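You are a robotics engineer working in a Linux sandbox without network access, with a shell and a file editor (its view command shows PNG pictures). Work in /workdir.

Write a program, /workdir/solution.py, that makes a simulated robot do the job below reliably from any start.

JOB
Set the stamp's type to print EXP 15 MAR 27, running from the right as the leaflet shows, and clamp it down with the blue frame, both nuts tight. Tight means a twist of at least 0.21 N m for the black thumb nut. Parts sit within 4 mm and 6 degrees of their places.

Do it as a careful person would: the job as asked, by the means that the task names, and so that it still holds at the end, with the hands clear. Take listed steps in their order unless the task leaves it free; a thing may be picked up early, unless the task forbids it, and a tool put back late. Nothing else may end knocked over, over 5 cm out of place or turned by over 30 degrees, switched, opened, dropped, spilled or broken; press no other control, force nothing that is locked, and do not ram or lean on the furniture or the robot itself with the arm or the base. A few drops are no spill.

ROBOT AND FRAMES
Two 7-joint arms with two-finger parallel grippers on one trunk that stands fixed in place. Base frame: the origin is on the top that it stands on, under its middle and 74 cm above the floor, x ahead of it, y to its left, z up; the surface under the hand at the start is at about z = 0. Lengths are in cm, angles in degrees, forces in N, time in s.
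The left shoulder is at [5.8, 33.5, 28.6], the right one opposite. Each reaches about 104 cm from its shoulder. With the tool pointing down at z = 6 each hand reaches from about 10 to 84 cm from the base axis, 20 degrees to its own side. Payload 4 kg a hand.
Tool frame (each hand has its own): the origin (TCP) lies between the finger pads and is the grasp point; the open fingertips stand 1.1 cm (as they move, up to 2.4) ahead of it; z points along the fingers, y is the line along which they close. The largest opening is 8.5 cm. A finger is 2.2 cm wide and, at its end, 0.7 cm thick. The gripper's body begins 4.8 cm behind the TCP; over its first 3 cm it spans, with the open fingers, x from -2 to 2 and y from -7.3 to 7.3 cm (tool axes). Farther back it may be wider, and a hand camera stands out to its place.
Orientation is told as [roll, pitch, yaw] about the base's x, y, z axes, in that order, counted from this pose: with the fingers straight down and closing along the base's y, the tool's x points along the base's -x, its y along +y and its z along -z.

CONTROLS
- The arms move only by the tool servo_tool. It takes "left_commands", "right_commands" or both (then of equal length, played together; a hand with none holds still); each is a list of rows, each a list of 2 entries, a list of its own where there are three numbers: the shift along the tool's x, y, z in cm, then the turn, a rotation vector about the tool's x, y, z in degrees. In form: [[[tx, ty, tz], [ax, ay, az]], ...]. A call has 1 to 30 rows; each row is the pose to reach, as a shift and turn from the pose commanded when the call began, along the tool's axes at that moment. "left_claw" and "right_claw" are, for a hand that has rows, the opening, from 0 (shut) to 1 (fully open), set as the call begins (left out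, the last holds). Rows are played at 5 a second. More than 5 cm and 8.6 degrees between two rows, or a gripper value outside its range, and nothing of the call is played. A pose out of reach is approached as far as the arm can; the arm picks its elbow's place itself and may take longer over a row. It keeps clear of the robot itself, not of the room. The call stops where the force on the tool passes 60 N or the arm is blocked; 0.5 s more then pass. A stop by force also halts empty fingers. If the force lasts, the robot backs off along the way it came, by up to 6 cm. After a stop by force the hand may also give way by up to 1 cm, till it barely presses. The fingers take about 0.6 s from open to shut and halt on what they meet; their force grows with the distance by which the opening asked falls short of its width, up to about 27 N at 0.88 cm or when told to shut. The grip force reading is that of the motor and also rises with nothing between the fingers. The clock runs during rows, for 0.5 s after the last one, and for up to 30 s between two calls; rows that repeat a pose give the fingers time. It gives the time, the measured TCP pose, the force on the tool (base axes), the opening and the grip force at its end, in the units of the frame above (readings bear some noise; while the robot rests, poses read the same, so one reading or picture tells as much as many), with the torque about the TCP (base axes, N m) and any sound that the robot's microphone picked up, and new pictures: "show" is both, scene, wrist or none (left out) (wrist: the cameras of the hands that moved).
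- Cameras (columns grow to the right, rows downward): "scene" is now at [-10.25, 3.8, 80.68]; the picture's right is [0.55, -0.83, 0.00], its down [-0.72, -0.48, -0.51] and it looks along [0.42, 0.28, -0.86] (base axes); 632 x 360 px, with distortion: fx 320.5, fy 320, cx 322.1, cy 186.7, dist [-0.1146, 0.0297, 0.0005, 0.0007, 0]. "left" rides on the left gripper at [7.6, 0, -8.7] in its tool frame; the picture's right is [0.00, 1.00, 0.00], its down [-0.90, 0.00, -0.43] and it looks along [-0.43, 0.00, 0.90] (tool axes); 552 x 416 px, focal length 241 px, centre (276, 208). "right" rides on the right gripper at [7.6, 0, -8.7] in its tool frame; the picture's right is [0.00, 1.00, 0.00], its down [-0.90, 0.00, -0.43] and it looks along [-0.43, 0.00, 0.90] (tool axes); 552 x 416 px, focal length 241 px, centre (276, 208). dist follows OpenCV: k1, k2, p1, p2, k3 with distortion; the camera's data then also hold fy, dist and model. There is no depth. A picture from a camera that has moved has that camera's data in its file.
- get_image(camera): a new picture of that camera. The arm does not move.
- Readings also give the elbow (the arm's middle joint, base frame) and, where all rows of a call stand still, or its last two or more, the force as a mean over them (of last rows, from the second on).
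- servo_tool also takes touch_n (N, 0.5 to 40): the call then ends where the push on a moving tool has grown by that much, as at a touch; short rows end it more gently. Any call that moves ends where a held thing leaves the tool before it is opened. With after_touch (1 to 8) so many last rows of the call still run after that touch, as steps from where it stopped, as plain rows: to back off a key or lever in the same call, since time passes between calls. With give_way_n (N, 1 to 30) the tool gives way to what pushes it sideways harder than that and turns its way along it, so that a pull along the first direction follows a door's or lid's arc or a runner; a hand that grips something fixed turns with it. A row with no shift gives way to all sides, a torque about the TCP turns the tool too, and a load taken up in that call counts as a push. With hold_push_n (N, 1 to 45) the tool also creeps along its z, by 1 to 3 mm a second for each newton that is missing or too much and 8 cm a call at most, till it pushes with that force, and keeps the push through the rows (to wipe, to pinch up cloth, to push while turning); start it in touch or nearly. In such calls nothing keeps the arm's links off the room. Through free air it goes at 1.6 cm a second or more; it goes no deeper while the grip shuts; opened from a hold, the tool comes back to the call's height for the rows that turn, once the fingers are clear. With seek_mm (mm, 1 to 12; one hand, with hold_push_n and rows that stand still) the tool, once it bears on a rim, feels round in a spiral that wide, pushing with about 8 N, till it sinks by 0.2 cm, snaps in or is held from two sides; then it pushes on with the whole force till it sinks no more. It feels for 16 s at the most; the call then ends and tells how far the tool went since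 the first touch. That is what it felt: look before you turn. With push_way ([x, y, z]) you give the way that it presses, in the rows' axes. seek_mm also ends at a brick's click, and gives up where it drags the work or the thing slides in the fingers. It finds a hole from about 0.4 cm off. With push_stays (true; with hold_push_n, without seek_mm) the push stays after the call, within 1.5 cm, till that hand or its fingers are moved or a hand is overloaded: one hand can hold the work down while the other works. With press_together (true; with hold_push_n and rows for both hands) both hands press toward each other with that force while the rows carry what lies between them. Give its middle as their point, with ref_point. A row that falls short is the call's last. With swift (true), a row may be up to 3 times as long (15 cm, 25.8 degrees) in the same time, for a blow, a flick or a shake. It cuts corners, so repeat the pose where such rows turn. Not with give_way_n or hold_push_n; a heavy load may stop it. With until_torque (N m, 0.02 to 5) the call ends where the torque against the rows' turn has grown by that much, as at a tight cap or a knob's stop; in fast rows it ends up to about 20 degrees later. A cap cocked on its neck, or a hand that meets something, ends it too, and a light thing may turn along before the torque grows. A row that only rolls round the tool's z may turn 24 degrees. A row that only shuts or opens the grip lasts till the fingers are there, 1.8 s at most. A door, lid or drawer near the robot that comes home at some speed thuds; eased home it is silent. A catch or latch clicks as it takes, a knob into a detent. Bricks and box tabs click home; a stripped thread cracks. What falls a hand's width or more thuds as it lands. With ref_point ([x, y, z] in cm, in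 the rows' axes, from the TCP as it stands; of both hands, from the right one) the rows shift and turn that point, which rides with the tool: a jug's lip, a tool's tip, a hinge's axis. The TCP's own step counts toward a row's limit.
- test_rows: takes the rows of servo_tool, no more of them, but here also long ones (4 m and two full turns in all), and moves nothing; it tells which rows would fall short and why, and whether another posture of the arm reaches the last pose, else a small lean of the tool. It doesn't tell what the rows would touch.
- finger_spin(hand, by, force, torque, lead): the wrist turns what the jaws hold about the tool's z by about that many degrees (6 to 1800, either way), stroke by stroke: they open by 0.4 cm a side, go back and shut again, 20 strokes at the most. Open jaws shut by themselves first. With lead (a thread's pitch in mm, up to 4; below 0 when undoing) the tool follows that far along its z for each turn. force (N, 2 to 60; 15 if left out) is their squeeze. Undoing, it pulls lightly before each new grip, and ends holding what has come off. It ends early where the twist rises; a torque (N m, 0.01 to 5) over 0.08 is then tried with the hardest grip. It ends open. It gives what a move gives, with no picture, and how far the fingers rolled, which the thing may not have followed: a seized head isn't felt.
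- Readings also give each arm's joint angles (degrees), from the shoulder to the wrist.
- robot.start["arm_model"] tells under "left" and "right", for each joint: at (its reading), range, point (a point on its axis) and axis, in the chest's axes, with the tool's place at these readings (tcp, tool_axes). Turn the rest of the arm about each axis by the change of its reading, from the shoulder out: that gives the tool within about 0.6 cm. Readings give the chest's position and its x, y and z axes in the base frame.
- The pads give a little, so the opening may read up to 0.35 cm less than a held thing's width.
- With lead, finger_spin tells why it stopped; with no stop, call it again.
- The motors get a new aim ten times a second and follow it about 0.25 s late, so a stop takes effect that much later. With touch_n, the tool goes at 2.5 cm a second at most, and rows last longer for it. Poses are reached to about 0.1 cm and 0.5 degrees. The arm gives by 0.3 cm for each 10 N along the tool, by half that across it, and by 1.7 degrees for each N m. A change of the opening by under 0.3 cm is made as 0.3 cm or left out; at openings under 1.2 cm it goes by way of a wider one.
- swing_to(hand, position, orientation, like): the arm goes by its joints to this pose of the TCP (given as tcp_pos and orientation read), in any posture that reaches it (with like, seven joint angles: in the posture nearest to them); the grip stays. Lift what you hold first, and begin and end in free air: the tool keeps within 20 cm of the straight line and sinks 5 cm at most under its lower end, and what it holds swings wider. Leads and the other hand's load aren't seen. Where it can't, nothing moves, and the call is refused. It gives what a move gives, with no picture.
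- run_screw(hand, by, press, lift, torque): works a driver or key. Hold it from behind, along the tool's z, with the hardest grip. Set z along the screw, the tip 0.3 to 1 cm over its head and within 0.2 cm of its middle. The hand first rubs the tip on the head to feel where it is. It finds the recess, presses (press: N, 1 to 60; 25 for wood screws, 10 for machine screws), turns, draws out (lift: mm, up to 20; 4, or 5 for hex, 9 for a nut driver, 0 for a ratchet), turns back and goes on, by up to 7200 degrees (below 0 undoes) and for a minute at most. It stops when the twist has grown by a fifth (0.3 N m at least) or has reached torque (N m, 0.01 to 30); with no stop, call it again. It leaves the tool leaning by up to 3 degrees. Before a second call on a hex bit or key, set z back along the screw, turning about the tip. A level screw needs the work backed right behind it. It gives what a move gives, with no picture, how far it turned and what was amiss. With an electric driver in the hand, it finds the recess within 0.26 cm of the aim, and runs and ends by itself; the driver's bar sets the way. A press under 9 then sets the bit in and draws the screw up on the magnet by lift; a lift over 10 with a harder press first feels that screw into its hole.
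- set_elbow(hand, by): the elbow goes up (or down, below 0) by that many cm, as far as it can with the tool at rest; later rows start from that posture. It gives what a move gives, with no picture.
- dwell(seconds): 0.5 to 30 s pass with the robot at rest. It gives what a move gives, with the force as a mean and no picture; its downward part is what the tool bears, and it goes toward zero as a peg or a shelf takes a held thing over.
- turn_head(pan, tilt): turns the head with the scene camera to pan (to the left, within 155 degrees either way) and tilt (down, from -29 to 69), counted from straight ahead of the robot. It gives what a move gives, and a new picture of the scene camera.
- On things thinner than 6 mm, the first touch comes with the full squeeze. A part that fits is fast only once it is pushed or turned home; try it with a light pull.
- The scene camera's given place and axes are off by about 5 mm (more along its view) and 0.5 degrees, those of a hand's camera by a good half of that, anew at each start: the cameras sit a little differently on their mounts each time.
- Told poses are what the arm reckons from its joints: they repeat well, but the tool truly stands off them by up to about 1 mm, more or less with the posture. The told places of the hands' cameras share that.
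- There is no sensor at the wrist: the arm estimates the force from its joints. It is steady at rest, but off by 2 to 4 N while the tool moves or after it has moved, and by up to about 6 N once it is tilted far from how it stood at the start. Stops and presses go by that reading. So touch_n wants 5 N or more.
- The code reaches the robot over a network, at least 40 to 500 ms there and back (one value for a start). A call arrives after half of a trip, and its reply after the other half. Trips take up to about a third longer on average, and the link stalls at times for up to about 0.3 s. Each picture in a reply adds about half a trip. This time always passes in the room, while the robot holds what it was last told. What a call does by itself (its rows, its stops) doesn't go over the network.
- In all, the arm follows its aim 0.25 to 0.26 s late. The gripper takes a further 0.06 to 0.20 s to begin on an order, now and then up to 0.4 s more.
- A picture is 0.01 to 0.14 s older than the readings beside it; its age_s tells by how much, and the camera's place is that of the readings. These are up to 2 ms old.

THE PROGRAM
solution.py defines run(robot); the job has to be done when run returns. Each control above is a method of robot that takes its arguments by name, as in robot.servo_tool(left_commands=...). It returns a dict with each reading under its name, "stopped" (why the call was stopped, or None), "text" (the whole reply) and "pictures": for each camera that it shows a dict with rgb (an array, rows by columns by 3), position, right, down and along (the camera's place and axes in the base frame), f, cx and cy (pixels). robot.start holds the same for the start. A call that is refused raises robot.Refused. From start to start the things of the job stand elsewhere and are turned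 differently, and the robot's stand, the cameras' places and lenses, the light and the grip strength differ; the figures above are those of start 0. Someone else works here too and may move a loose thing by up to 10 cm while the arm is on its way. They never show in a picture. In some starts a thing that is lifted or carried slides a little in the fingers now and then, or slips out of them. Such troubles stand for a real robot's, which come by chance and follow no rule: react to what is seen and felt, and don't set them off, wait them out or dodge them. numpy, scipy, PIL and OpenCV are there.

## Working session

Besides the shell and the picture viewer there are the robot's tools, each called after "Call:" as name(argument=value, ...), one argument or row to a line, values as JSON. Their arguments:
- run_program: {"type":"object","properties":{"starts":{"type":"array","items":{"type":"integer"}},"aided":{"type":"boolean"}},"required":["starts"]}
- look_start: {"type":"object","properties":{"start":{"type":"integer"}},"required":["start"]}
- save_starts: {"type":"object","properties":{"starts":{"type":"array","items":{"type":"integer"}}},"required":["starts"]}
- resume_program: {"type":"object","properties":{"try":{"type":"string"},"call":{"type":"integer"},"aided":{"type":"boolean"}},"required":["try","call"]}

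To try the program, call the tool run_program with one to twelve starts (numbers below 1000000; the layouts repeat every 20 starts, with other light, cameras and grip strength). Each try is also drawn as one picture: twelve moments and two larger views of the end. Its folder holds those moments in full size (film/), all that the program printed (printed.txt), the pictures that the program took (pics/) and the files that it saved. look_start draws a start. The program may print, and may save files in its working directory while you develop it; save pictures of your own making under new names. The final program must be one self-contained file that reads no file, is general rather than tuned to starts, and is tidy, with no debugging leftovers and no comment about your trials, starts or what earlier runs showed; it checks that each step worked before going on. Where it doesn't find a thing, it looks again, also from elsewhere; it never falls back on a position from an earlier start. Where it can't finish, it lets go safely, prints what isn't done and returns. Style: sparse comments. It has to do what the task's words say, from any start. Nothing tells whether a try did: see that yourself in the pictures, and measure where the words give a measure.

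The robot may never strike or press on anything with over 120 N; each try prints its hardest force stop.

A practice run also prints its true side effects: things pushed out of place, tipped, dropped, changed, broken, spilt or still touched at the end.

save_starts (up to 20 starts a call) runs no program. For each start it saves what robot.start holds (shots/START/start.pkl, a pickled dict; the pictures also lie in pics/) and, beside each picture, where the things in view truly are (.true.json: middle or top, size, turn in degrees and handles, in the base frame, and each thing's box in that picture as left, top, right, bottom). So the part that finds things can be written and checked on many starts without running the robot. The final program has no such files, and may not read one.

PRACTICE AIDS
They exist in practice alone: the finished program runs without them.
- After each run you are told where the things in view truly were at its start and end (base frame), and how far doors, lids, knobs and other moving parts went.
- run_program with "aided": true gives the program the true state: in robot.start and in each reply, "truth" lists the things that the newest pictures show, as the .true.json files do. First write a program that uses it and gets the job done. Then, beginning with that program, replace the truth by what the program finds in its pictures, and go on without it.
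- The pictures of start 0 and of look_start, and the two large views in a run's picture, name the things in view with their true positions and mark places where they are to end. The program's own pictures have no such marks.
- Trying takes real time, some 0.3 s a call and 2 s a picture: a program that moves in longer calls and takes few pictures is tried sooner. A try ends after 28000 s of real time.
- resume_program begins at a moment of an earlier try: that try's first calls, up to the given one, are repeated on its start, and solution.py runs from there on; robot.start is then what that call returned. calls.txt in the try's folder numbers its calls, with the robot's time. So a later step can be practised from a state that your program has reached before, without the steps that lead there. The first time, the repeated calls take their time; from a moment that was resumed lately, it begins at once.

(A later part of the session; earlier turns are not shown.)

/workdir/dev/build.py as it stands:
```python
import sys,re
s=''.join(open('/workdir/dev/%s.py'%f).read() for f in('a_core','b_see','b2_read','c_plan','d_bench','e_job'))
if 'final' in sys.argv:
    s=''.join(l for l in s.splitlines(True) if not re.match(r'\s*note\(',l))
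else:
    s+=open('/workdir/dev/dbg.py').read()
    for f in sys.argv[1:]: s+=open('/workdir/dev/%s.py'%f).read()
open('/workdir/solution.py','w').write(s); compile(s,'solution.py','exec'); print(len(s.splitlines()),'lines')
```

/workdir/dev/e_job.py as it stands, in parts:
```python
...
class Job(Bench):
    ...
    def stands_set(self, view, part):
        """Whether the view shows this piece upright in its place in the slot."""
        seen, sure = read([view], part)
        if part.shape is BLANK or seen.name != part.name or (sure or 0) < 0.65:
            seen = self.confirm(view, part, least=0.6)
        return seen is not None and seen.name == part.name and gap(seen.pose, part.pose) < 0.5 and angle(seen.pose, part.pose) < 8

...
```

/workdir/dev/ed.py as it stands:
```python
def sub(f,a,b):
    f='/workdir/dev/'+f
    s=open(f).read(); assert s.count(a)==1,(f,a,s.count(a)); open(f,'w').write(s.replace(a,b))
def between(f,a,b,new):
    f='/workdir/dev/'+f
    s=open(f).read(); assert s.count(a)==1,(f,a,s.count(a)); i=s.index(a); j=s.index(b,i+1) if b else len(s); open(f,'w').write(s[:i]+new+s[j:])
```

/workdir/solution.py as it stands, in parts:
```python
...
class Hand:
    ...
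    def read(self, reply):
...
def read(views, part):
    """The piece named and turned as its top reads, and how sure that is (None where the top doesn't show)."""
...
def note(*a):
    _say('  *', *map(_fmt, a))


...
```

Call:
resume_program(
  try="031_start453",
  call=64,
  aided=true,
)

```text
start 453: the program ran to its end; ended at 358 s after 182 calls; force stops 0; side effects: none; picture: runs/033_start453/film.png
truly, at the start (base frame, cm): type holder middle [25.0, 15.8, 2.4], turned -90.0 degrees; expiry type middle [34.5, 43.9, 2.0], turned -84.0 degrees; blank type middle [23.0, 42.7, 1.8], turned -84.0 degrees; one type middle [29.0, 40.9, 2.0], turned -84.0 degrees; march type middle [35.2, 37.5, 2.0], turned -84.0 degrees; two type middle [29.5, 36.1, 2.0], turned -84.0 degrees; seven type middle [28.0, 50.5, 2.0], turned -84.0 degrees; clamp frame middle [22.0, -6.1, 2.1], turned 12.0 degrees; black thumb nut middle [19.0, -13.6, 1.3], turned -168.0 degrees; black thumb nut middle [27.8, -11.7, 1.3], turned -168.0 degrees; date stamp leaflet middle [51.1, 7.8, 13.3], turned -86.0 degrees; april type middle [33.9, 50.3, 2.0], turned -84.0 degrees; four type middle [28.5, 45.7, 2.0], turned -84.0 degrees; type tray middle [28.8, 43.3, 0.6], turned -84.0 degrees; clamp tray middle [22.5, -8.6, 0.9], turned -78.0 degrees; eight type middle [23.5, 37.2, 2.0], turned -84.0 degrees
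truly, at the end (base frame, cm): type holder middle [25.0, 15.8, 2.4], turned -90.0 degrees; expiry type middle [25.0, 10.8, 2.8], turned -90.0 degrees; blank type middle [25.0, 13.1, 2.6], turned -90.0 degrees; one type middle [29.0, 40.9, 2.0], turned -84.0 degrees; five type middle [22.4, 48.2, 2.0], turned -84.0 degrees; march type middle [35.2, 37.5, 2.0], turned -84.0 degrees; two type middle [29.5, 36.1, 2.0], turned -84.0 degrees; seven type middle [28.0, 50.5, 2.0], turned -84.0 degrees; clamp frame middle [22.0, -6.1, 2.1], turned 12.0 degrees; black thumb nut middle [19.0, -13.6, 1.3], turned -168.0 degrees; black thumb nut middle [27.8, -11.7, 1.3], turned -168.0 degrees
Stopped at setting the type: test over. Not done: setting the type, laying the frame on, putting the right nut on, tightening the right nut, putting the left nut on, tightening the left nut, checking the stamp, tidying the spare type.
```

```bash
cd /workdir/dev; python - <<'E'
from ed import sub
sub('e_job.py',"""            seen, sure = read([view], part)
            note('read', part.name, seen.name, sure)
""","""            seen, _ = read([view], part)
            note('read', part.name, seen.name, _)
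""")
E
python build.py final; cd /workdir; python -m pyflakes solution.py 2>&1 | head; python - <<'E'
import ast,re,collections
s=open('/workdir/solution.py').read(); t=ast.parse(s)
words=collections.Counter(re.findall(r'[A-Za-z_]\w*',s))
for n in ast.walk(t):
    if isinstance(n,(ast.FunctionDef,ast.ClassDef)) and words[n.name]<2: print('unused def',n.name)
    if isinstance(n,ast.FunctionDef):
        st={x.id for x in ast.walk(n) if isinstance(x,ast.Name) and isinstance(x.ctx,ast.Store)}
        ld={x.id for x in ast.walk(n) if isinstance(x,ast.Name) and isinstance(x.ctx,ast.Load)}
        ar={a.arg for a in n.args.args}-{'self'}
        u=(st|ar)-ld-{'_'}
        if u: print('unused in',n.name,u)
for n in t.body:
    if isinstance(n,ast.Assign):
        for x in ast.walk(n):
            if isinstance(x,ast.Name) and isinstance(x.ctx,ast.Store) and words[x.id]<2: print('unused const',x.id)
    if isinstance(n,(ast.Import,ast.ImportFrom)):
        for a in n.names:
            if words[(a.asname or a.name)]<2: print('unused import',a.name)
at=collections.Counter(x.attr for x in ast.walk(t) if isinstance(x,ast.Attribute) and isinstance(x.ctx,ast.Load))
for x in ast.walk(t):
    if isinstance(x,ast.Attribute) and isinstance(x.ctx,ast.Store) and not at[x.attr]: print('unused attr',x.attr)
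print('note' in words, 'truth' in words, 'open' in words, max(map(len,s.splitlines())))
E
sed -n 1,250p solution.py
```

```text
1862 lines
python3.13: No module named pyflakes
unused def run
False False True 145
"""Sets the date stamp's type, clamps it with the blue frame and tightens both nuts.

Lengths are in cm, angles in degrees; poses are 4 x 4 matrices in the base frame.
"""
from collections import namedtuple
from functools import lru_cache, partial
from itertools import product

import cv2
import numpy as np
from scipy.ndimage import gaussian_filter1d
from scipy.spatial import ConvexHull
from scipy.spatial.transform import Rotation


class Failed(Exception):
    """A step can't be done."""


class Mishap(Exception):
    """A part isn't where it should be, in the hand or on the table."""


# ---------------------------------------------------------------- geometry

def wrap(angle):
    return (angle + 180.0) % 360.0 - 180.0


def turn(x=0.0, y=0.0, z=0.0):
    T = np.eye(4)
    T[:3, :3] = cv2.Rodrigues(np.radians([x, y, z]))[0]
    return T


def shift(x=0.0, y=0.0, z=0.0):
    T = np.eye(4)
    T[:3, 3] = x, y, z
    return T


def inv(T):
    return np.linalg.inv(T)


def apply(T, points):
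    return np.asarray(points, float) @ T[:3, :3].T + T[:3, 3]


def rotvec(T):
    return Rotation.from_matrix(T[:3, :3]).as_rotvec(degrees=True)


def bearing(v):
    return np.degrees(np.arctan2(v[1], v[0]))


def gap(A, B):
    return np.linalg.norm(A[:3, 3] - B[:3, 3])


def angle(A, B):
    return np.linalg.norm(rotvec(inv(A) @ B))


def tilt(T):
    return np.degrees(np.arccos(np.clip(T[2, 2], -1, 1)))


def raised(T, height):
    return shift(z=height) @ T


def over(T, height):
    """The tool pose at that height, or higher, from which open fingers come down to T."""
    way = np.array([0, 0, 1.0]) - T[2, 1] * T[:3, 1]
    return shift(*(way * max(0, height - T[2, 3]) / way[2])) @ T


# ---------------------------------------------------------------- arms

DOWN = turn(x=180)
UPPER_ARM, FOREARM, WRIST_TO_TCP = 42.08, 31.43, 30.95
NEAREST, FARTHEST = 25.2, 72.0
ROW_TIME = 0.2


def tip_length(opening):
    """How far the fingertips stand ahead of the TCP."""
    return np.sqrt(5.72 ** 2 - (opening / 2 - 0.54) ** 2) - 3.3


def lean_and_heading(T):
    axis = np.cross([0, 0, -1.0], T[:3, 2])
    size = np.linalg.norm(axis)
    lean = axis / max(size, 1e-9) * np.degrees(np.arctan2(size, -T[2, 2]))
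    return lean, bearing((turn(*-lean) @ T)[:3, 0])


class Hand:
    def __init__(self, robot, name):
        self.robot, self.name = robot, name
        self.side = 1 if name == 'left' else -1
        axis = robot.start['arm_model'][name]['point'][0]
        self.shoulder = np.add(robot.start['chest position'], [axis[0], axis[1], 0])
        self.mount, self.mount_support = None, 0.0
        self.parked = False
        self.read(robot.start)
        self.aim = self.pose

    def read(self, reply):
        angles = reply[self.name + '_orientation']
        self.pose = shift(*reply[self.name + '_tcp_pos'])
        self.pose[:3, :3] = Rotation.from_euler('xyz', angles, degrees=True).as_matrix() @ np.diag([-1, 1, -1])
        self.opening = reply[self.name + '_opening']
        self.force = np.array(reply[self.name + '_contact_force'])
        self.stopped = reply['stopped']
        return reply

    def reach(self, T):
        return T[:3, 3] - WRIST_TO_TCP * T[:3, 2] - self.shoulder

    def posture(self, T):
        """Joint angles for this tool pose with the elbow straight up."""
        w = self.reach(T)
        d, a, b = np.linalg.norm(w), UPPER_ARM, FOREARM
        bend = 180 - np.degrees(np.arccos(np.clip((a * a + b * b - d * d) / (2 * a * b), -1, 1)))
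        lift = np.degrees(np.arccos(w[2] / d) - np.arccos(np.clip((a * a + d * d - b * b) / (2 * a * d), -1, 1)))
        W = inv(turn(z=bearing(w)) @ turn(y=lift + bend)) @ T
        twist, pitch = bearing(W[:2, 2]), np.degrees(np.arccos(np.clip(W[2, 2], -1, 1)))
        roll = wrap(bearing([-W[2, 0], W[2, 1]]) - 180)
        return [-self.side * bearing(w), lift, 0.0, bend, self.side * twist, pitch, self.side * roll]

    def strain(self, T):
        """A cost that grows toward the arm's limits; infinite beyond them."""
        d, q = np.linalg.norm(self.reach(T)), self.posture(T)
        if not NEAREST <= d <= FARTHEST or abs(q[6]) > 160 or not 8 < q[5] < 112 or abs(q[4]) > 110:
            return np.inf
        return max(0, d - 69.5) + max(0, 27 - d) + abs(q[6]) / 60

    def between(self, A, B, fractions):
        """Poses on the way from A to B that keep the wrist within its ranges."""
        (lean_a, head_a), (lean_b, head_b) = lean_and_heading(A), lean_and_heading(B)
        az_a, az_b = bearing(self.reach(A)), bearing(self.reach(B))
        sweep = wrap(head_b - az_b) - wrap(head_a - az_a) + az_b - az_a
        if abs(wrap(sweep)) < 30:
            sweep = wrap(sweep)
        nearest = min(NEAREST + 0.5, np.linalg.norm(self.reach(A)), np.linalg.norm(self.reach(B)))
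        poses = []
        for s in fractions:
            T = shift(*(A[:3, 3] * (1 - s) + B[:3, 3] * s))
            T = T @ turn(*(lean_a * (1 - s) + lean_b * s)) @ turn(z=head_a + sweep * s) @ DOWN
            w = self.reach(T)
            if np.linalg.norm(w) < nearest:
                T[:2, 3] += w[:2] * (np.sqrt(nearest ** 2 - w[2] ** 2) / np.linalg.norm(w[:2]) - 1)
            poses.append(T)
        return poses

    def path(self, A, B, speed, eased):
        probe = self.between(A, B, np.linspace(0, 1, 9))
        steps = [inv(P) @ Q for P, Q in zip(probe, probe[1:])]
        rows = 8 * max(max(np.linalg.norm(S[:3, 3]) / (speed * ROW_TIME), np.linalg.norm(rotvec(S)) / 7.5)
                       for S in steps)
        count = int(np.ceil(rows * (1.3 if eased else 1.0) + 1e-6))
        s = np.arange(1, count + 1) / count
        return self.between(A, B, s - 0.045 * np.sin(2 * np.pi * s) if eased else s)

    def rows(self, poses):
        steps = [inv(self.aim) @ T for T in poses]
        return [[S[:3, 3].tolist(), rotvec(S).tolist()] for S in steps]

    def play(self, poses, opening=None, **options):
        """Plays the poses as rows; tells whether they ran to the end."""
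        self.parked = False
        if opening is not None:
            options[self.name + '_claw'] = float(np.clip(opening / 8.5, 0, 1))
        for k in range(0, len(poses), 22):
            part = poses[k:k + 22]
            reply = self.read(self.robot.servo_tool(**{self.name + '_commands': self.rows(part)}, **options))
            if self.stopped or gap(self.pose, part[-1]) > 1.0 or 'out of reach' in reply['text']:
                self.aim = self.pose
                return False
            self.aim = part[-1]
        return True

    def move(self, *goals, speed=20.0, **options):
        poses = []
        for A, B in zip((self.aim,) + goals, goals):
            poses += self.path(A, B, speed, eased=speed > 5)
        if not self.play(poses + [goals[-1]], **options):
            return False
        if gap(self.pose, goals[-1]) > 0.4 and np.linalg.norm(self.force) < 8:
            self.trim(goals[-1])
        return gap(self.pose, goals[-1]) < 0.6

    def grip(self, opening):
        return self.play([self.aim] * 2, opening)

    def trim(self, goal):
        """Takes out what the arm stands off the goal, sideways first of all."""
        for _ in range(2):
            error = goal[:3, 3] - self.pose[:3, 3]
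            if np.abs(error * [1, 1, 0.5]).max() < 0.075:
                break
            if not self.play([shift(*error) @ self.aim] * 2):
                return False
        self.aim = goal
        return gap(self.pose, goal) < 0.3

    def look(self):
        return self.read(self.robot.servo_tool(**{self.name + '_commands': self.rows([self.aim])}, show='wrist'))

    def feel(self, goal, force=6.0, speed=1.0):
        """Creeps toward the goal; tells whether something was met on the way."""
        return not self.play(self.path(self.aim, goal, speed, eased=False), touch_n=force)

    def can_follow(self, goals):
        poses = [T for A, B in zip([self.aim] + goals, goals) for T in self.between(A, B, [0.34, 0.67, 1.0])]
        reply = self.robot.test_rows(**{self.name + '_commands': self.rows(poses)})
        return 'would fall short' not in reply['text']

    def swing(self, T):
        angles = Rotation.from_matrix(T[:3, :3] @ np.diag([-1, 1, -1])).as_euler('xyz', degrees=True)
        try:
            self.read(self.robot.swing_to(hand=self.name, position=T[:3, 3].tolist(), orientation=angles.tolist(),
                                          like=[float(q) for q in self.posture(T)]))
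        except self.robot.Refused:
            return False
        self.parked = False
        self.aim = self.pose
        return not self.stopped and gap(self.pose, T) < 1.0

    def park(self):
        """Folds the arm up over its own base, clear of the work and the other arm."""
        if self.parked:
            return
        high = raised(self.aim, max(0, 20 - self.aim[2, 3]))
        if high[0, 3] > 40:
            high = raised(high, max(0, 36 - high[2, 3]))
            self.move(high)
            high = shift(x=40 - high[0, 3]) @ high
        if gap(high, self.aim) > 0.1:
            self.move(high)
        rest = shift(*self.shoulder) @ turn(z=-10) @ shift(32, 0, 33) @ DOWN @ turn(y=30)
        self.parked = self.swing(rest) or self.move(rest)


# ---------------------------------------------------------------- parts

def box(x0, x1, y0, y1, z0, z1):
```

Call:
run_program(
  starts=[500,501,502,503,504,505,506,507,508,509,510,511],
  aided=false,
)

```text
start 500: the program ran to its end; ended at 864 s after 319 calls; force stops 0; side effects: none; picture: runs/034_start500/film.png
truly, at the start (base frame, cm): type holder middle [25.0, 15.8, 2.4], turned -90.0 degrees; expiry type middle [32.8, 41.3, 2.0], turned -90.0 degrees; blank type middle [21.2, 41.3, 1.8], turned -90.0 degrees; one type middle [27.0, 38.9, 2.0], turned -90.0 degrees; march type middle [32.8, 34.9, 2.0], turned -90.0 degrees; two type middle [27.0, 34.1, 2.0], turned -90.0 degrees; seven type middle [27.0, 48.5, 2.0], turned -90.0 degrees; clamp frame middle [24.2, -6.2, 2.1], turned -13.0 degrees; black thumb nut middle [18.3, -11.7, 1.3], turned 167.0 degrees; black thumb nut middle [27.0, -13.7, 1.3], turned 167.0 degrees; date stamp leaflet middle [55.6, 15.7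, 13.3], turned -87.0 degrees; april type middle [32.8, 47.7, 2.0], turned -90.0 degrees; clamp tray middle [23.6, -8.6, 0.9], turned -103.0 degrees; four type middle [27.0, 43.7, 2.0], turned -90.0 degrees; type tray middle [27.0, 41.3, 0.6], turned -90.0 degrees; eight type middle [21.2, 35.8, 2.0], turned -90.0 degrees
truly, at the end (base frame, cm): type holder middle [25.0, 15.8, 2.4], turned -90.0 degrees; expiry type middle [25.0, 10.8, 2.8], turned -90.0 degrees; blank type middle [25.0, 13.1, 2.6], turned -90.0 degrees; one type middle [25.0, 14.4, 2.8], turned -90.0 degrees; five type middle [25.0, 15.7, 2.8], turned -90.0 degrees; march type middle [25.0, 18.2, 2.8], turned -90.0 degrees; two type middle [25.0, 20.5, 2.8], turned -90.0 degrees; seven type middle [25.0, 21.8, 2.8], turned -90.0 degrees; clamp frame middle [25.0, 15.9, 2.8], turned -90.0 degrees; black thumb nut middle [25.0, 25.8, 3.8], turned 167.0 degrees; black thumb nut middle [25.0, 5.8, 3.8], turned 158.0 degrees
Done: the type is set for EXP 15 MAR 27 and clamped, both nuts tight.

start 501: the program ran to its end; ended at 776 s after 281 calls; force stops 0; side effects: none; picture: runs/034_start501/film.png
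truly, at the start (base frame, cm): type holder middle [25.0, -4.2, 2.4], turned -90.0 degrees; expiry type middle [35.2, 23.0, 2.0], turned -90.0 degrees; blank type middle [23.6, 23.1, 1.8], turned -90.0 degrees; one type middle [29.4, 20.6, 2.0], turned -90.0 degrees; five type middle [23.6, 28.6, 2.0], turned -90.0 degrees; march type middle [35.2, 16.6, 2.0], turned -90.0 degrees; two type middle [29.4, 15.8, 2.0], turned -90.0 degrees; seven type middle [29.4, 30.2, 2.0], turned -90.0 degrees; clamp frame middle [27.4, -26.7, 2.1], turned 1.0 degrees; black thumb nut middle [23.0, -33.5, 1.3], turned -179.0 degrees; black thumb nut middle [32.0, -33.3, 1.3], turned -179.0 degrees; date stamp leaflet middle [57.9, -9.1, 13.3], turned -91.0 degrees; april type middle [35.2, 29.4, 2.0], turned -90.0 degrees; four type middle [29.4, 25.4, 2.0], turned -90.0 degrees; type tray middle [29.4, 23.0, 0.6], turned -90.0 degrees; eight type middle [23.6, 17.6, 2.0], turned -90.0 degrees
truly, at the end (base frame, cm): type holder middle [24.9, -4.2, 2.4], turned -90.0 degrees; expiry type middle [25.0, -9.2, 2.8], turned -90.0 degrees; blank type middle [24.9, -6.9, 2.6], turned -90.0 degrees; one type middle [24.9, -5.6, 2.8], turned -90.0 degrees; five type middle [25.0, -4.3, 2.8], turned -90.0 degrees; march type middle [24.9, -2.0, 2.8], turned -90.0 degrees; two type middle [24.9, 0.3, 2.8], turned -90.0 degrees; seven type middle [24.9, 1.6, 2.8], turned -90.0 degrees; clamp frame middle [25.0, -4.2, 2.8], turned -90.0 degrees; black thumb nut middle [25.0, -14.2, 3.8], turned 158.0 degrees; black thumb nut middle [24.9, 5.8, 3.8], turned 153.0 degrees
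Done: the type is set for EXP 15 MAR 27 and clamped, both nuts tight.

start 502: the program ran to its end; ended at 848 s after 262 calls; force stops 0; side effects: none; picture: runs/034_start502/film.png
truly, at the start (base frame, cm): type holder middle [25.0, 5.8, 2.4], turned -90.0 degrees; expiry type middle [34.1, 32.3, 2.0], turned -91.0 degrees; blank type middle [22.5, 32.5, 1.8], turned -91.0 degrees; one type middle [28.3, 30.0, 2.0], turned -91.0 degrees; five type middle [22.6, 38.0, 2.0], turned -91.0 degrees; march type middle [34.0, 25.9, 2.0], turned -91.0 degrees; two type middle [28.2, 25.2, 2.0], turned -91.0 degrees; seven type middle [28.5, 39.6, 2.0], turned -91.0 degrees; clamp frame middle [24.7, -15.8, 2.1], turned 0.0 degrees; black thumb nut middle [20.2, -22.5, 1.3], turned 180.0 degrees; black thumb nut middle [29.2, -22.5, 1.3], turned 180.0 degrees; april type middle [34.2, 38.7, 2.0], turned -91.0 degrees; date stamp leaflet middle [53.8, 12.6, 13.3], turned -100.0 degrees; four type middle [28.4, 34.8, 2.0], turned -91.0 degrees; type tray middle [28.3, 32.4, 0.6], turned -91.0 degrees; clamp tray middle [24.7, -18.3, 0.9], turned -90.0 degrees
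truly, at the end (base frame, cm): type holder middle [24.9, 5.8, 2.4], turned -89.0 degrees; expiry type middle [24.9, 0.8, 2.8], turned -89.0 degrees; blank type middle [25.0, 3.1, 2.6], turned -89.0 degrees; one type middle [24.9, 4.4, 2.8], turned -89.0 degrees; five type middle [24.9, 5.7, 2.8], turned -89.0 degrees; march type middle [24.9, 8.0, 2.8], turned -89.0 degrees; two type middle [24.8, 10.3, 2.8], turned -89.0 degrees; seven type middle [24.8, 11.6, 2.8], turned -89.0 degrees; clamp frame middle [25.0, 5.7, 2.8], turned -90.0 degrees; black thumb nut middle [25.0, -4.2, 3.8], turned 165.0 degrees; black thumb nut middle [24.8, 15.8, 3.8], turned -160.0 degrees
Done: the type is set for EXP 15 MAR 27 and clamped, both nuts tight.

start 503: the program ran to its end; ended at 816 s after 253 calls; force stops 0; side effects: none; picture: runs/034_start503/film.png
truly, at the start (base frame, cm): type holder middle [25.0, 5.8, 2.4], turned -90.0 degrees; expiry type middle [32.8, 31.3, 2.0], turned -90.0 degrees; blank type middle [21.2, 31.3, 1.8], turned -90.0 degrees; one type middle [27.0, 28.9, 2.0], turned -90.0 degrees; five type middle [21.2, 36.8, 2.0], turned -90.0 degrees; march type middle [32.8, 24.9, 2.0], turned -90.0 degrees; two type middle [27.0, 24.1, 2.0], turned -90.0 degrees; seven type middle [27.0, 38.5, 2.0], turned -90.0 degrees; clamp frame middle [21.8, -15.1, 2.1], turned 7.0 degrees; black thumb nut middle [18.2, -22.3, 1.3], turned -173.0 degrees; black thumb nut middle [27.1, -21.2, 1.3], turned -173.0 degrees; date stamp leaflet middle [51.0, 1.7, 13.3], turned -90.0 degrees; april type middle [32.8, 37.7, 2.0], turned -90.0 degrees; four type middle [27.0, 33.7, 2.0], turned -90.0 degrees; type tray middle [27.0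, 31.3, 0.6], turned -90.0 degrees; clamp tray middle [22.1, -17.6, 0.9], turned -83.0 degrees
truly, at the end (base frame, cm): type holder middle [24.9, 5.8, 2.4], turned -90.0 degrees; expiry type middle [25.0, 0.8, 2.8], turned -90.0 degrees; blank type middle [24.9, 3.1, 2.6], turned -90.0 degrees; one type middle [24.9, 4.4, 2.8], turned -90.0 degrees; five type middle [24.9, 5.7, 2.8], turned -90.0 degrees; march type middle [24.9, 8.0, 2.8], turned -90.0 degrees; two type middle [24.9, 10.3, 2.8], turned -90.0 degrees; seven type middle [24.9, 11.6, 2.8], turned -90.0 degrees; clamp frame middle [24.9, 5.9, 2.8], turned -90.0 degrees; black thumb nut middle [24.9, -4.2, 3.8], turned -176.0 degrees; black thumb nut middle [24.9, 15.8, 3.8], turned 176.0 degrees
Done: the type is set for EXP 15 MAR 27 and clamped, both nuts tight.

start 504: the program ran to its end; ended at 779 s after 259 calls; force stops 0; side effects: none; picture: runs/034_start504/film.png
truly, at the start (base frame, cm): type holder middle [21.5, -10.7, 2.4], turned -178.0 degrees; expiry type middle [35.8, 23.6, 2.0], turned -86.0 degrees; blank type middle [24.2, 22.9, 1.8], turned -86.0 degrees; one type middle [30.2, 20.9, 2.0], turned -86.0 degrees; five type middle [23.9, 28.4, 2.0], turned -86.0 degrees; march type middle [36.2, 17.3, 2.0], turned -86.0 degrees; two type middle [30.5, 16.1, 2.0], turned -86.0 degrees; seven type middle [29.5, 30.4, 2.0], turned -86.0 degrees; clamp frame middle [27.4, -25.3, 2.1], turned -5.0 degrees; black thumb nut middle [22.4, -31.6, 1.3], turned 175.0 degrees; black thumb nut middle [31.4, -32.3, 1.3], turned 175.0 degrees; date stamp leaflet middle [56.3, 1.1, 13.3], turned -94.0 degrees; clamp tray middle [27.2, -27.8, 0.9], turned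 -95.0 degrees; four type middle [29.8, 25.7, 2.0], turned -86.0 degrees; april type middle [35.4, 30.0, 2.0], turned -86.0 degrees; type tray middle [30.0, 23.3, 0.6], turned -86.0 degrees
truly, at the end (base frame, cm): type holder middle [21.5, -10.7, 2.4], turned -178.0 degrees; expiry type middle [16.5, -10.9, 2.8], turned -178.0 degrees; blank type middle [18.8, -10.7, 2.6], turned -178.0 degrees; one type middle [20.1, -10.7, 2.8], turned -178.0 degrees; five type middle [21.4, -10.6, 2.8], turned -178.0 degrees; march type middle [23.7, -10.6, 2.8], turned -178.0 degrees; two type middle [26.0, -10.4, 2.8], turned -178.0 degrees; seven type middle [27.3, -10.4, 2.8], turned -178.0 degrees; clamp frame middle [21.5, -10.7, 2.8], turned -178.0 degrees; black thumb nut middle [11.5, -11.0, 3.8], turned 135.0 degrees; black thumb nut middle [31.5, -10.3, 3.8], turned 148.0 degrees
Done: the type is set for EXP 15 MAR 27 and clamped, both nuts tight.

start 505: the program ran to its end; ended at 822 s after 261 calls; force stops 0; side effects: none; picture: runs/034_start505/film.png
truly, at the start (base frame, cm): type holder middle [23.9, -13.8, 2.4], turned 170.0 degrees; expiry type middle [32.8, 21.3, 2.0], turned -90.0 degrees; blank type middle [21.2, 21.3, 1.8], turned -90.0 degrees; one type middle [27.0, 18.9, 2.0], turned -90.0 degrees; five type middle [21.2, 26.8, 2.0], turned -90.0 degrees; march type middle [32.8, 14.9, 2.0], turned -90.0 degrees; two type middle [27.0, 14.1, 2.0], turned -90.0 degrees; seven type middle [27.0, 28.5, 2.0], turned -90.0 degrees; clamp frame middle [26.7, -26.1, 2.1], turned 0.0 degrees; black thumb nut middle [22.2, -32.8, 1.3], turned 180.0 degrees; black thumb nut middle [31.2, -32.8, 1.3], turned 180.0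 degrees; date stamp leaflet middle [56.4, 6.5, 13.3], turned -91.0 degrees; april type middle [32.8, 27.7, 2.0], turned -90.0 degrees; four type middle [27.0, 23.7, 2.0], turned -90.0 degrees; type tray middle [27.0, 21.3, 0.6], turned -90.0 degrees; eight type middle [21.2, 15.8, 2.0], turned -90.0 degrees
truly, at the end (base frame, cm): type holder middle [23.9, -13.8, 2.4], turned 170.0 degrees; expiry type middle [19.0, -12.9, 2.8], turned 170.0 degrees; blank type middle [21.2, -13.3, 2.6], turned 170.0 degrees; one type middle [22.5, -13.5, 2.8], turned 170.0 degrees; five type middle [23.8, -13.8, 2.8], turned 170.0 degrees; march type middle [26.1, -14.2, 2.8], turned 170.0 degrees; two type middle [28.3, -14.6, 2.8], turned 170.0 degrees; seven type middle [29.6, -14.8, 2.8], turned 170.0 degrees; clamp frame middle [24.0, -13.9, 2.8], turned 170.0 degrees; black thumb nut middle [14.1, -12.0, 3.8], turned 130.0 degrees; black thumb nut middle [33.8, -15.6, 3.8], turned 167.0 degrees
Done: the type is set for EXP 15 MAR 27 and clamped, both nuts tight.

start 506: the program ran to its end; ended at 789 s after 278 calls; force stops 0; side effects: none; picture: runs/034_start506/film.png
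truly, at the start (base frame, cm): type holder middle [25.0, 5.8, 2.4], turned -90.0 degrees; expiry type middle [36.6, 31.9, 2.0], turned -93.0 degrees; blank type middle [25.0, 32.5, 1.8], turned -93.0 degrees; one type middle [30.7, 29.8, 2.0], turned -93.0 degrees; five type middle [25.2, 38.0, 2.0], turned -93.0 degrees; march type middle [36.2, 25.5, 2.0], turned -93.0 degrees; two type middle [30.4, 25.0, 2.0], turned -93.0 degrees; seven type middle [31.1, 39.4, 2.0], turned -93.0 degrees; clamp frame middle [24.5, -15.8, 2.1], turned 4.0 degrees; black thumb nut middle [20.5, -22.8, 1.3], turned -176.0 degrees; black thumb nut middle [29.5, -22.2, 1.3], turned -176.0 degrees; date stamp leaflet middle [55.6, -2.3, 13.3], turned -83.0 degrees; april type middle [36.9, 38.3, 2.0], turned -93.0 degrees; four type middle [30.9, 34.6, 2.0], turned -93.0 degrees; clamp tray middle [24.7, -18.3, 0.9], turned -86.0 degrees; type tray middle [30.8, 32.2, 0.6], turned -93.0 degrees
truly, at the end (base frame, cm): type holder middle [24.8, 5.8, 2.4], turned -91.0 degrees; expiry type middle [24.8, 0.8, 2.8], turned -91.0 degrees; blank type middle [24.8, 3.1, 2.6], turned -91.0 degrees; one type middle [24.8, 4.4, 2.8], turned -91.0 degrees; five type middle [24.8, 5.7, 2.8], turned -91.0 degrees; march type middle [24.9, 8.0, 2.8], turned -91.0 degrees; two type middle [24.8, 10.3, 2.8], turned -91.0 degrees; seven type middle [24.9, 11.6, 2.8], turned -91.0 degrees; clamp frame middle [24.8, 5.8, 2.8], turned -91.0 degrees; black thumb nut middle [24.7, -4.2, 3.8], turned 168.0 degrees; black thumb nut middle [24.9, 15.8, 3.8], turned 167.0 degrees
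Done: the type is set for EXP 15 MAR 27 and clamped, both nuts tight.

start 507: the program ran to its end; ended at 956 s after 308 calls; force stops 0; side effects: none; picture: runs/034_start507/film.png
truly, at the start (base frame, cm): type holder middle [25.0, 5.8, 2.4], turned -90.0 degrees; expiry type middle [35.3, 32.6, 2.0], turned -88.0 degrees; blank type middle [23.7, 32.2, 1.8], turned -88.0 degrees; one type middle [29.6, 30.0, 2.0], turned -88.0 degrees; five type middle [23.4, 37.7, 2.0], turned -88.0 degrees; march type middle [35.5, 26.2, 2.0], turned -88.0 degrees; two type middle [29.8, 25.2, 2.0], turned -88.0 degrees; seven type middle [29.2, 39.6, 2.0], turned -88.0 degrees; clamp frame middle [22.2, -16.5, 2.1], turned -2.0 degrees; black thumb nut middle [17.4, -23.1, 1.3], turned 178.0 degrees; black thumb nut middle [26.4, -23.4, 1.3], turned 178.0 degrees; date stamp leaflet middle [56.6, 13.4, 13.3], turned -86.0 degrees; april type middle [35.0, 39.0, 2.0], turned -88.0 degrees; clamp tray middle [22.1, -19.0, 0.9], turned -92.0 degrees; four type middle [29.4, 34.8, 2.0], turned -88.0 degrees; type tray middle [29.5, 32.4, 0.6], turned -88.0 degrees
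truly, at the end (base frame, cm): type holder middle [25.0, 5.8, 2.4], turned -90.0 degrees; expiry type middle [25.1, 0.8, 2.8], turned -90.0 degrees; blank type middle [25.0, 3.1, 2.6], turned -90.0 degrees; one type middle [25.0, 4.4, 2.8], turned -90.0 degrees; five type middle [25.0, 5.7, 2.8], turned -90.0 degrees; march type middle [25.0, 8.0, 2.8], turned -90.0 degrees; two type middle [25.0, 10.3, 2.8], turned -90.0 degrees; seven type middle [25.0, 11.6, 2.8], turned -90.0 degrees; clamp frame middle [25.0, 5.8, 2.8], turned -90.0 degrees; black thumb nut middle [25.0, -4.2, 3.8], turned -179.0 degrees; black thumb nut middle [25.0, 15.8, 3.8], turned -154.0 degrees
Done: the type is set for EXP 15 MAR 27 and clamped, both nuts tight.

start 508: the program ran to its end; ended at 766 s after 258 calls; force stops 0; side effects: none; picture: runs/034_start508/film.png
truly, at the start (base frame, cm): type holder middle [25.0, -4.2, 2.4], turned -90.0 degrees; expiry type middle [32.8, 21.3, 2.0], turned -90.0 degrees; blank type middle [21.2, 21.3, 1.8], turned -90.0 degrees; one type middle [27.0, 18.9, 2.0], turned -90.0 degrees; five type middle [21.2, 26.8, 2.0], turned -90.0 degrees; march type middle [32.8, 14.9, 2.0], turned -90.0 degrees; two type middle [27.0, 14.1, 2.0], turned -90.0 degrees; seven type middle [27.0, 28.5, 2.0], turned -90.0 degrees; clamp frame middle [28.0, -26.3, 2.1], turned 5.0 degrees; black thumb nut middle [24.2, -33.4, 1.3], turned -175.0 degrees; black thumb nut middle [33.1, -32.6, 1.3], turned -175.0 degrees; date stamp leaflet middle [56.9, 0.5, 13.3], turned -90.0 degrees; april type middle [32.8, 27.7, 2.0], turned -90.0 degrees; four type middle [27.0, 23.7, 2.0], turned -90.0 degrees; type tray middle [27.0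, 21.3, 0.6], turned -90.0 degrees; eight type middle [21.2, 15.8, 2.0], turned -90.0 degrees
truly, at the end (base frame, cm): type holder middle [24.9, -4.2, 2.4], turned -90.0 degrees; expiry type middle [24.9, -9.2, 2.8], turned -90.0 degrees; blank type middle [24.9, -6.9, 2.6], turned -90.0 degrees; one type middle [24.9, -5.6, 2.8], turned -90.0 degrees; five type middle [24.9, -4.3, 2.8], turned -90.0 degrees; march type middle [24.9, -2.0, 2.8], turned -90.0 degrees; two type middle [24.9, 0.3, 2.8], turned -90.0 degrees; seven type middle [24.9, 1.6, 2.8], turned -90.0 degrees; clamp frame middle [24.9, -4.3, 2.8], turned -90.0 degrees; black thumb nut middle [25.0, -14.2, 3.8], turned -176.0 degrees; black thumb nut middle [24.9, 5.8, 3.8], turned 155.0 degrees
Done: the type is set for EXP 15 MAR 27 and clamped, both nuts tight.

start 509: the program ran to its end; ended at 860 s after 259 calls; force stops 0; side effects: none; picture: runs/034_start509/film.png
truly, at the start (base frame, cm): type holder middle [25.0, -4.2, 2.4], turned -90.0 degrees; expiry type middle [35.1, 23.7, 2.0], turned -81.0 degrees; blank type middle [23.7, 21.8, 1.8], turned -81.0 degrees; one type middle [29.8, 20.4, 2.0], turned -81.0 degrees; five type middle [22.8, 27.3, 2.0], turned -81.0 degrees; march type middle [36.1, 17.4, 2.0], turned -81.0 degrees; two type middle [30.6, 15.7, 2.0], turned -81.0 degrees; seven type middle [28.2, 29.9, 2.0], turned -81.0 degrees; clamp frame middle [27.8, -25.6, 2.1], turned -1.0 degrees; black thumb nut middle [23.3, -32.2, 1.3], turned 179.0 degrees; black thumb nut middle [32.3, -32.3, 1.3], turned 179.0 degrees; date stamp leaflet middle [57.1, 1.2, 13.3], turned -87.0 degrees; clamp tray middle [27.8, -28.1, 0.9], turned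 -91.0 degrees; april type middle [34.1, 30.0, 2.0], turned -81.0 degrees; four type middle [29.0, 25.1, 2.0], turned -81.0 degrees; type tray middle [29.4, 22.8, 0.6], turned -81.0 degrees
truly, at the end (base frame, cm): type holder middle [24.9, -4.2, 2.4], turned -90.0 degrees; expiry type middle [24.9, -9.2, 2.8], turned -90.0 degrees; blank type middle [24.9, -6.9, 2.6], turned -90.0 degrees; one type middle [24.9, -5.6, 2.8], turned -90.0 degrees; five type middle [24.9, -4.3, 2.8], turned -90.0 degrees; march type middle [24.9, -2.0, 2.8], turned -90.0 degrees; two type middle [24.9, 0.3, 2.8], turned -90.0 degrees; seven type middle [24.8, 1.6, 2.8], turned -90.0 degrees; clamp frame middle [24.9, -4.2, 2.8], turned -90.0 degrees; black thumb nut middle [24.9, -14.2, 3.8], turned 141.0 degrees; black thumb nut middle [24.9, 5.8, 3.8], turned 175.0 degrees
Done: the type is set for EXP 15 MAR 27 and clamped, both nuts tight.

start 510: the program ran to its end; ended at 793 s after 277 calls; force stops 0; side effects: none; picture: runs/034_start510/film.png
truly, at the start (base frame, cm): type holder middle [25.0, -4.2, 2.4], turned -90.0 degrees; expiry type middle [32.8, 21.3, 2.0], turned -90.0 degrees; blank type middle [21.2, 21.3, 1.8], turned -90.0 degrees; one type middle [27.0, 18.9, 2.0], turned -90.0 degrees; five type middle [21.2, 26.8, 2.0], turned -90.0 degrees; march type middle [32.8, 14.9, 2.0], turned -90.0 degrees; two type middle [27.0, 14.1, 2.0], turned -90.0 degrees; seven type middle [27.0, 28.5, 2.0], turned -90.0 degrees; clamp frame middle [27.2, -25.5, 2.1], turned 4.0 degrees; black thumb nut middle [23.2, -32.5, 1.3], turned -176.0 degrees; black thumb nut middle [32.1, -31.9, 1.3], turned -176.0 degrees; date stamp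 leaflet middle [56.4, 3.0, 13.3], turned -85.0 degrees; april type middle [32.8, 27.7, 2.0], turned -90.0 degrees; four type middle [27.0, 23.7, 2.0], turned -90.0 degrees; type tray middle [27.0, 21.3, 0.6], turned -90.0 degrees; eight type middle [21.2, 15.8, 2.0], turned -90.0 degrees
truly, at the end (base frame, cm): type holder middle [25.0, -4.2, 2.4], turned -90.0 degrees; expiry type middle [25.0, -9.2, 2.8], turned -90.0 degrees; blank type middle [25.1, -6.9, 2.6], turned -90.0 degrees; one type middle [25.0, -5.6, 2.8], turned -90.0 degrees; five type middle [25.0, -4.3, 2.8], turned -90.0 degrees; march type middle [25.0, -2.0, 2.8], turned -90.0 degrees; two type middle [25.0, 0.3, 2.8], turned -90.0 degrees; seven type middle [25.0, 1.6, 2.8], turned -90.0 degrees; clamp frame middle [25.1, -4.2, 2.8], turned -90.0 degrees; black thumb nut middle [25.0, -14.2, 3.8], turned 178.0 degrees; black thumb nut middle [25.0, 5.8, 3.8], turned 154.0 degrees
Done: the type is set for EXP 15 MAR 27 and clamped, both nuts tight.

start 511: the program ran to its end; ended at 894 s after 266 calls; force stops 0; side effects: none; picture: runs/034_start511/film.png
truly, at the start (base frame, cm): type holder middle [25.0, -4.2, 2.4], turned -90.0 degrees; expiry type middle [32.8, 21.3, 2.0], turned -90.0 degrees; blank type middle [21.2, 21.3, 1.8], turned -90.0 degrees; one type middle [27.0, 18.9, 2.0], turned -90.0 degrees; five type middle [21.2, 26.8, 2.0], turned -90.0 degrees; march type middle [32.8, 14.9, 2.0], turned -90.0 degrees; two type middle [27.0, 14.1, 2.0], turned -90.0 degrees; seven type middle [27.0, 28.5, 2.0], turned -90.0 degrees; clamp frame middle [30.0, -25.7, 2.1], turned 0.0 degrees; black thumb nut middle [25.5, -32.4, 1.3],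 turned 180.0 degrees; black thumb nut middle [34.5, -32.4, 1.3], turned 180.0 degrees; date stamp leaflet middle [52.5, 7.1, 13.3], turned -94.0 degrees; april type middle [32.8, 27.7, 2.0], turned -90.0 degrees; four type middle [27.0, 23.7, 2.0], turned -90.0 degrees; type tray middle [27.0, 21.3, 0.6], turned -90.0 degrees; eight type middle [21.2, 15.8, 2.0], turned -90.0 degrees
truly, at the end (base frame, cm): type holder middle [25.0, -4.2, 2.4], turned -90.0 degrees; expiry type middle [24.9, -9.2, 2.8], turned -90.0 degrees; blank type middle [25.0, -6.9, 2.6], turned -90.0 degrees; march type middle [25.0, -2.0, 2.8], turned -90.0 degrees; seven type middle [25.0, 1.6, 2.8], turned -90.0 degrees; clamp frame middle [25.0, -4.3, 2.8], turned -91.0 degrees; black thumb nut middle [24.9, -14.2, 3.8], turned 168.0 degrees; black thumb nut middle [25.0, 5.8, 3.8], turned 104.0 degrees
Done: the type is set for EXP 15 MAR 27 and clamped, both nuts tight.
```

```bash
cd /workdir; ls runs/034_start511 runs/034_start511/film; ls runs/034_start511/pics | tail -8; head -5 runs/034_start511/calls.txt; grep -n -i "spin" runs/034_start511/calls.txt | cut -c1-260; python -c "
from PIL import Image
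print(Image.open('runs/034_start511/film.png').size)"
```

```text
runs/034_start511:
calls.txt
film
film.png
pics
printed.txt
solution.py

runs/034_start511/film:
00_0s.png
01_31s.png
02_69s.png
03_92s.png
04_119s.png
05_151s.png
06_211s.png
07_264s.png
08_329s.png
09_457s.png
10_792s.png
11_894s.png
285_right.json
285_right.png
289_right.json
289_right.png
307_right.json
307_right.png
310_right.json
310_right.png
1 1.8 s servo_tool
2 3.2 s servo_tool
3 11.7 s swing_to
4 13.2 s servo_tool
5 14.6 s servo_tool
209:209 457.1 s finger_spin
212:212 532.0 s finger_spin
214:214 572.7 s finger_spin
215:215 584.9 s finger_spin
216:216 596.7 s finger_spin
248:248 719.0 s finger_spin
250:250 792.2 s finger_spin
252:252 833.2 s finger_spin
253:253 845.5 s finger_spin
254:254 859.8 s finger_spin
255:255 871.5 s finger_spin
(1280, 1000)
```

View /workdir/runs/034_start511/film.png

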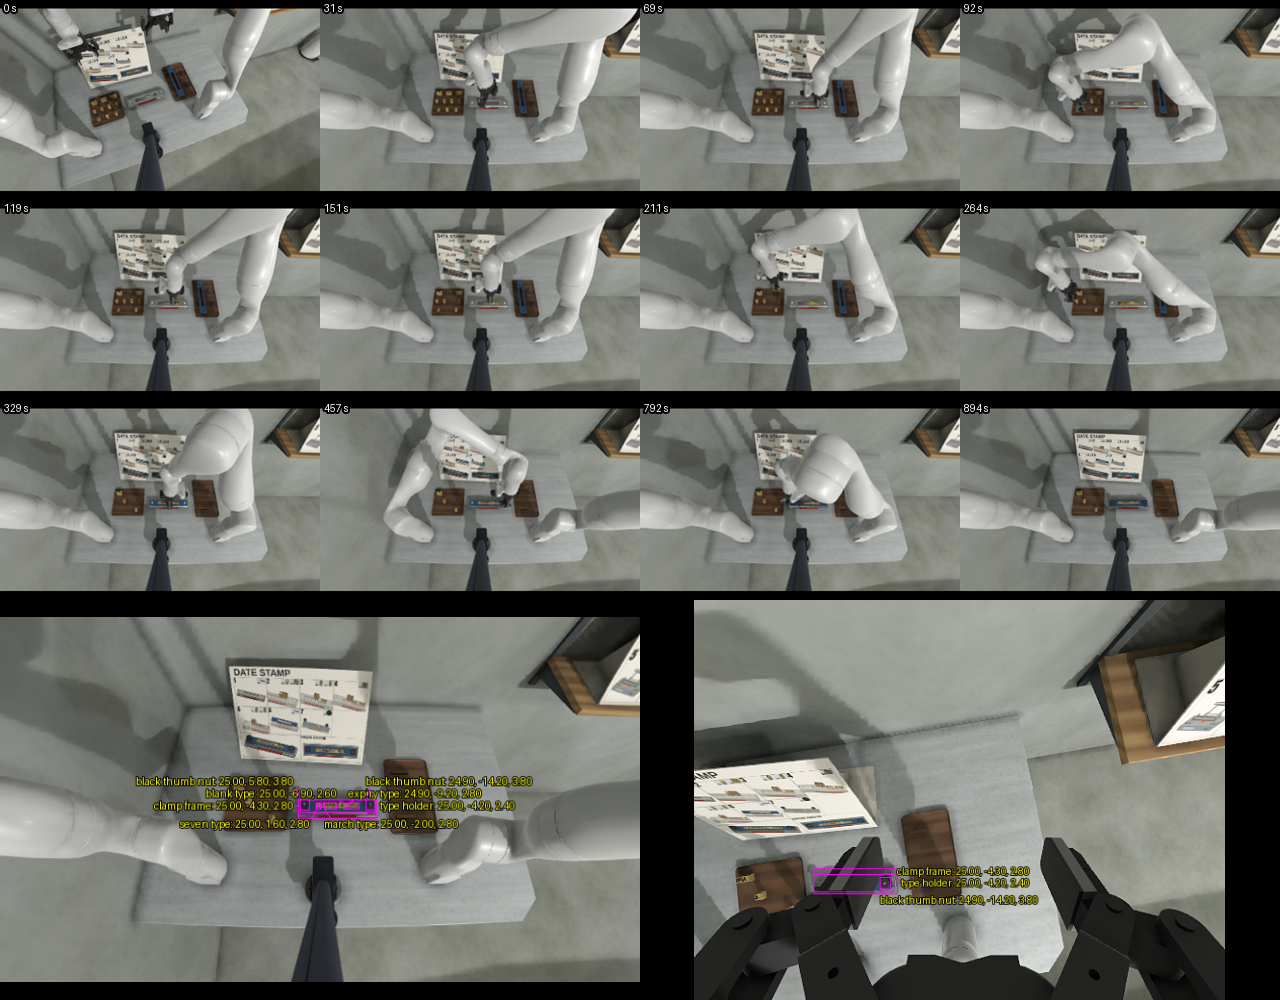

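```bash
cd /workdir; cat > /workdir/dev/endm.py <<'E'
import sys,glob,cv2,numpy as np
T=[]
for d in sorted(glob.glob('/workdir/runs/%s_start*'%sys.argv[1])):
    f=sorted(glob.glob(d+'/pics/*.png'),key=lambda p:int(p.split('/')[-1].split('_')[0]))
    best=None
    for p in f[::-1][:1]:
        im=cv2.imread(p); h=cv2.cvtColor(im,cv2.COLOR_BGR2HSV)
        m=((h[...,0]>100)&(h[...,0]<125)&(h[...,1]>120)&(h[...,2]>50)).astype('u1')
        m=cv2.dilate(m,np.ones((9,9),'u1')); n,l,st,c=cv2.connectedComponentsWithStats(m); k=1+st[1:,4].argmax()
        (cx,cy),(w,hh),a=cv2.minAreaRect(np.argwhere(l==k)[:,::-1].astype('f4'))
        if w<hh: w,hh,a=hh,w,a-90
        M=cv2.getRotationMatrix2D((cx,cy),a,560/w); M[:,2]+=(300-cx,85-cy)
        t=cv2.warpAffine(im,M,(600,170),flags=cv2.INTER_CUBIC)
        g=cv2.cvtColor(t,cv2.COLOR_BGR2HSV); r=((g[...,0]<8)|(g[...,0]>170))&(g[...,1]>130)
        if r[:85].sum()>r[85:].sum(): t=t[::-1,::-1].copy()
        cv2.putText(t,d[-3:],(4,18),0,.6,(0,255,255),2); T.append(t)
while len(T)%2: T.append(T[0]*0)
cv2.imwrite('/tmp/v.png',np.vstack([np.hstack(T[i:i+2]) for i in range(0,len(T),2)]))
E
python dev/endm.py 034
```

```text
(no output)
```

View /tmp/v.png

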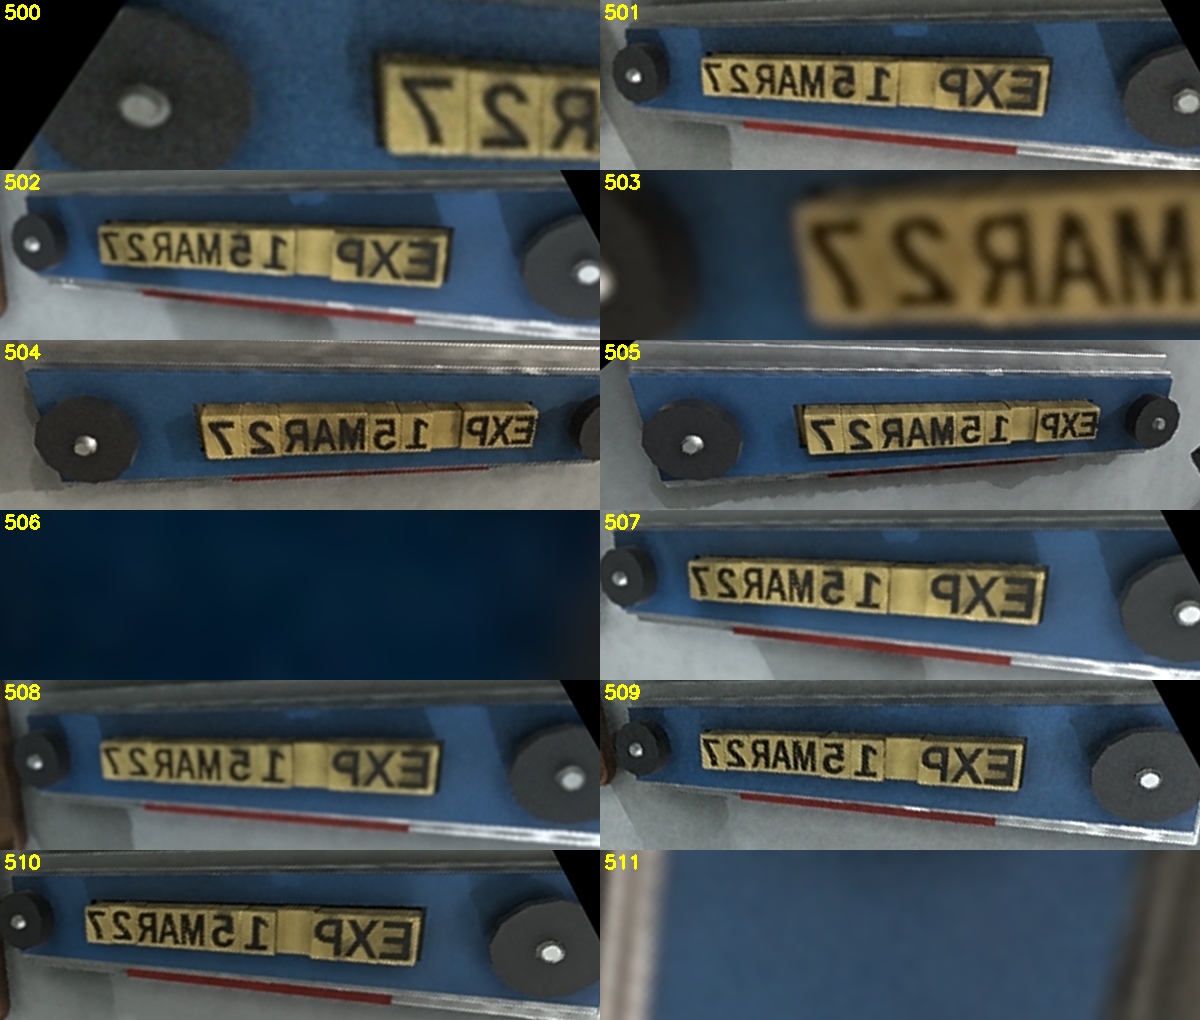

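```bash
cd /workdir; python - <<'E'
import glob,cv2,numpy as np
T=[]
for s in (500,503,506,511):
    f=sorted(glob.glob('runs/034_start%d/pics/*.png'%s),key=lambda p:int(p.split('/')[-1].split('_')[0]))
    im=cv2.imread(f[-1]); cv2.putText(im,str(s),(4,18),0,.6,(0,255,255),2); T.append(im)
cv2.imwrite('/tmp/v.png',np.vstack([np.hstack(T[:2]),np.hstack(T[2:])]))
E
for s in 500 501 502 503 504 505 506 507 508 509 510 511; do echo $s $(ls runs/034_start$s/pics/*.png | wc -l) pics, spins: $(grep finger_spin runs/034_start$s/calls.txt | cut -d' ' -f1 | tr '\n' ' '); done
```

```text
500 53 pics, spins: 264 266 268 269 270 302 304 306 307 308
501 48 pics, spins: 229 231 233 234 235 264 266 268 269 270
502 45 pics, spins: 209 212 214 215 216 245 247 249 250 251
503 43 pics, spins: 198 200 202 203 204 236 238 240 241 242
504 43 pics, spins: 205 207 209 210 211 242 244 247 248 249
505 43 pics, spins: 208 210 212 213 214 245 247 249 250 251
506 47 pics, spins: 217 219 221 222 223 252 255 257 258 259
507 54 pics, spins: 251 253 255 256 257 258 291 293 295 296 297
508 43 pics, spins: 200 202 204 205 206 240 242 245 246 247
509 43 pics, spins: 202 204 206 207 208 242 244 246 247 248
510 46 pics, spins: 221 223 225 226 227 258 262 264 265 266
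511 45 pics, spins: 209 212 214 215 216 248 250 252 253 254 255
```

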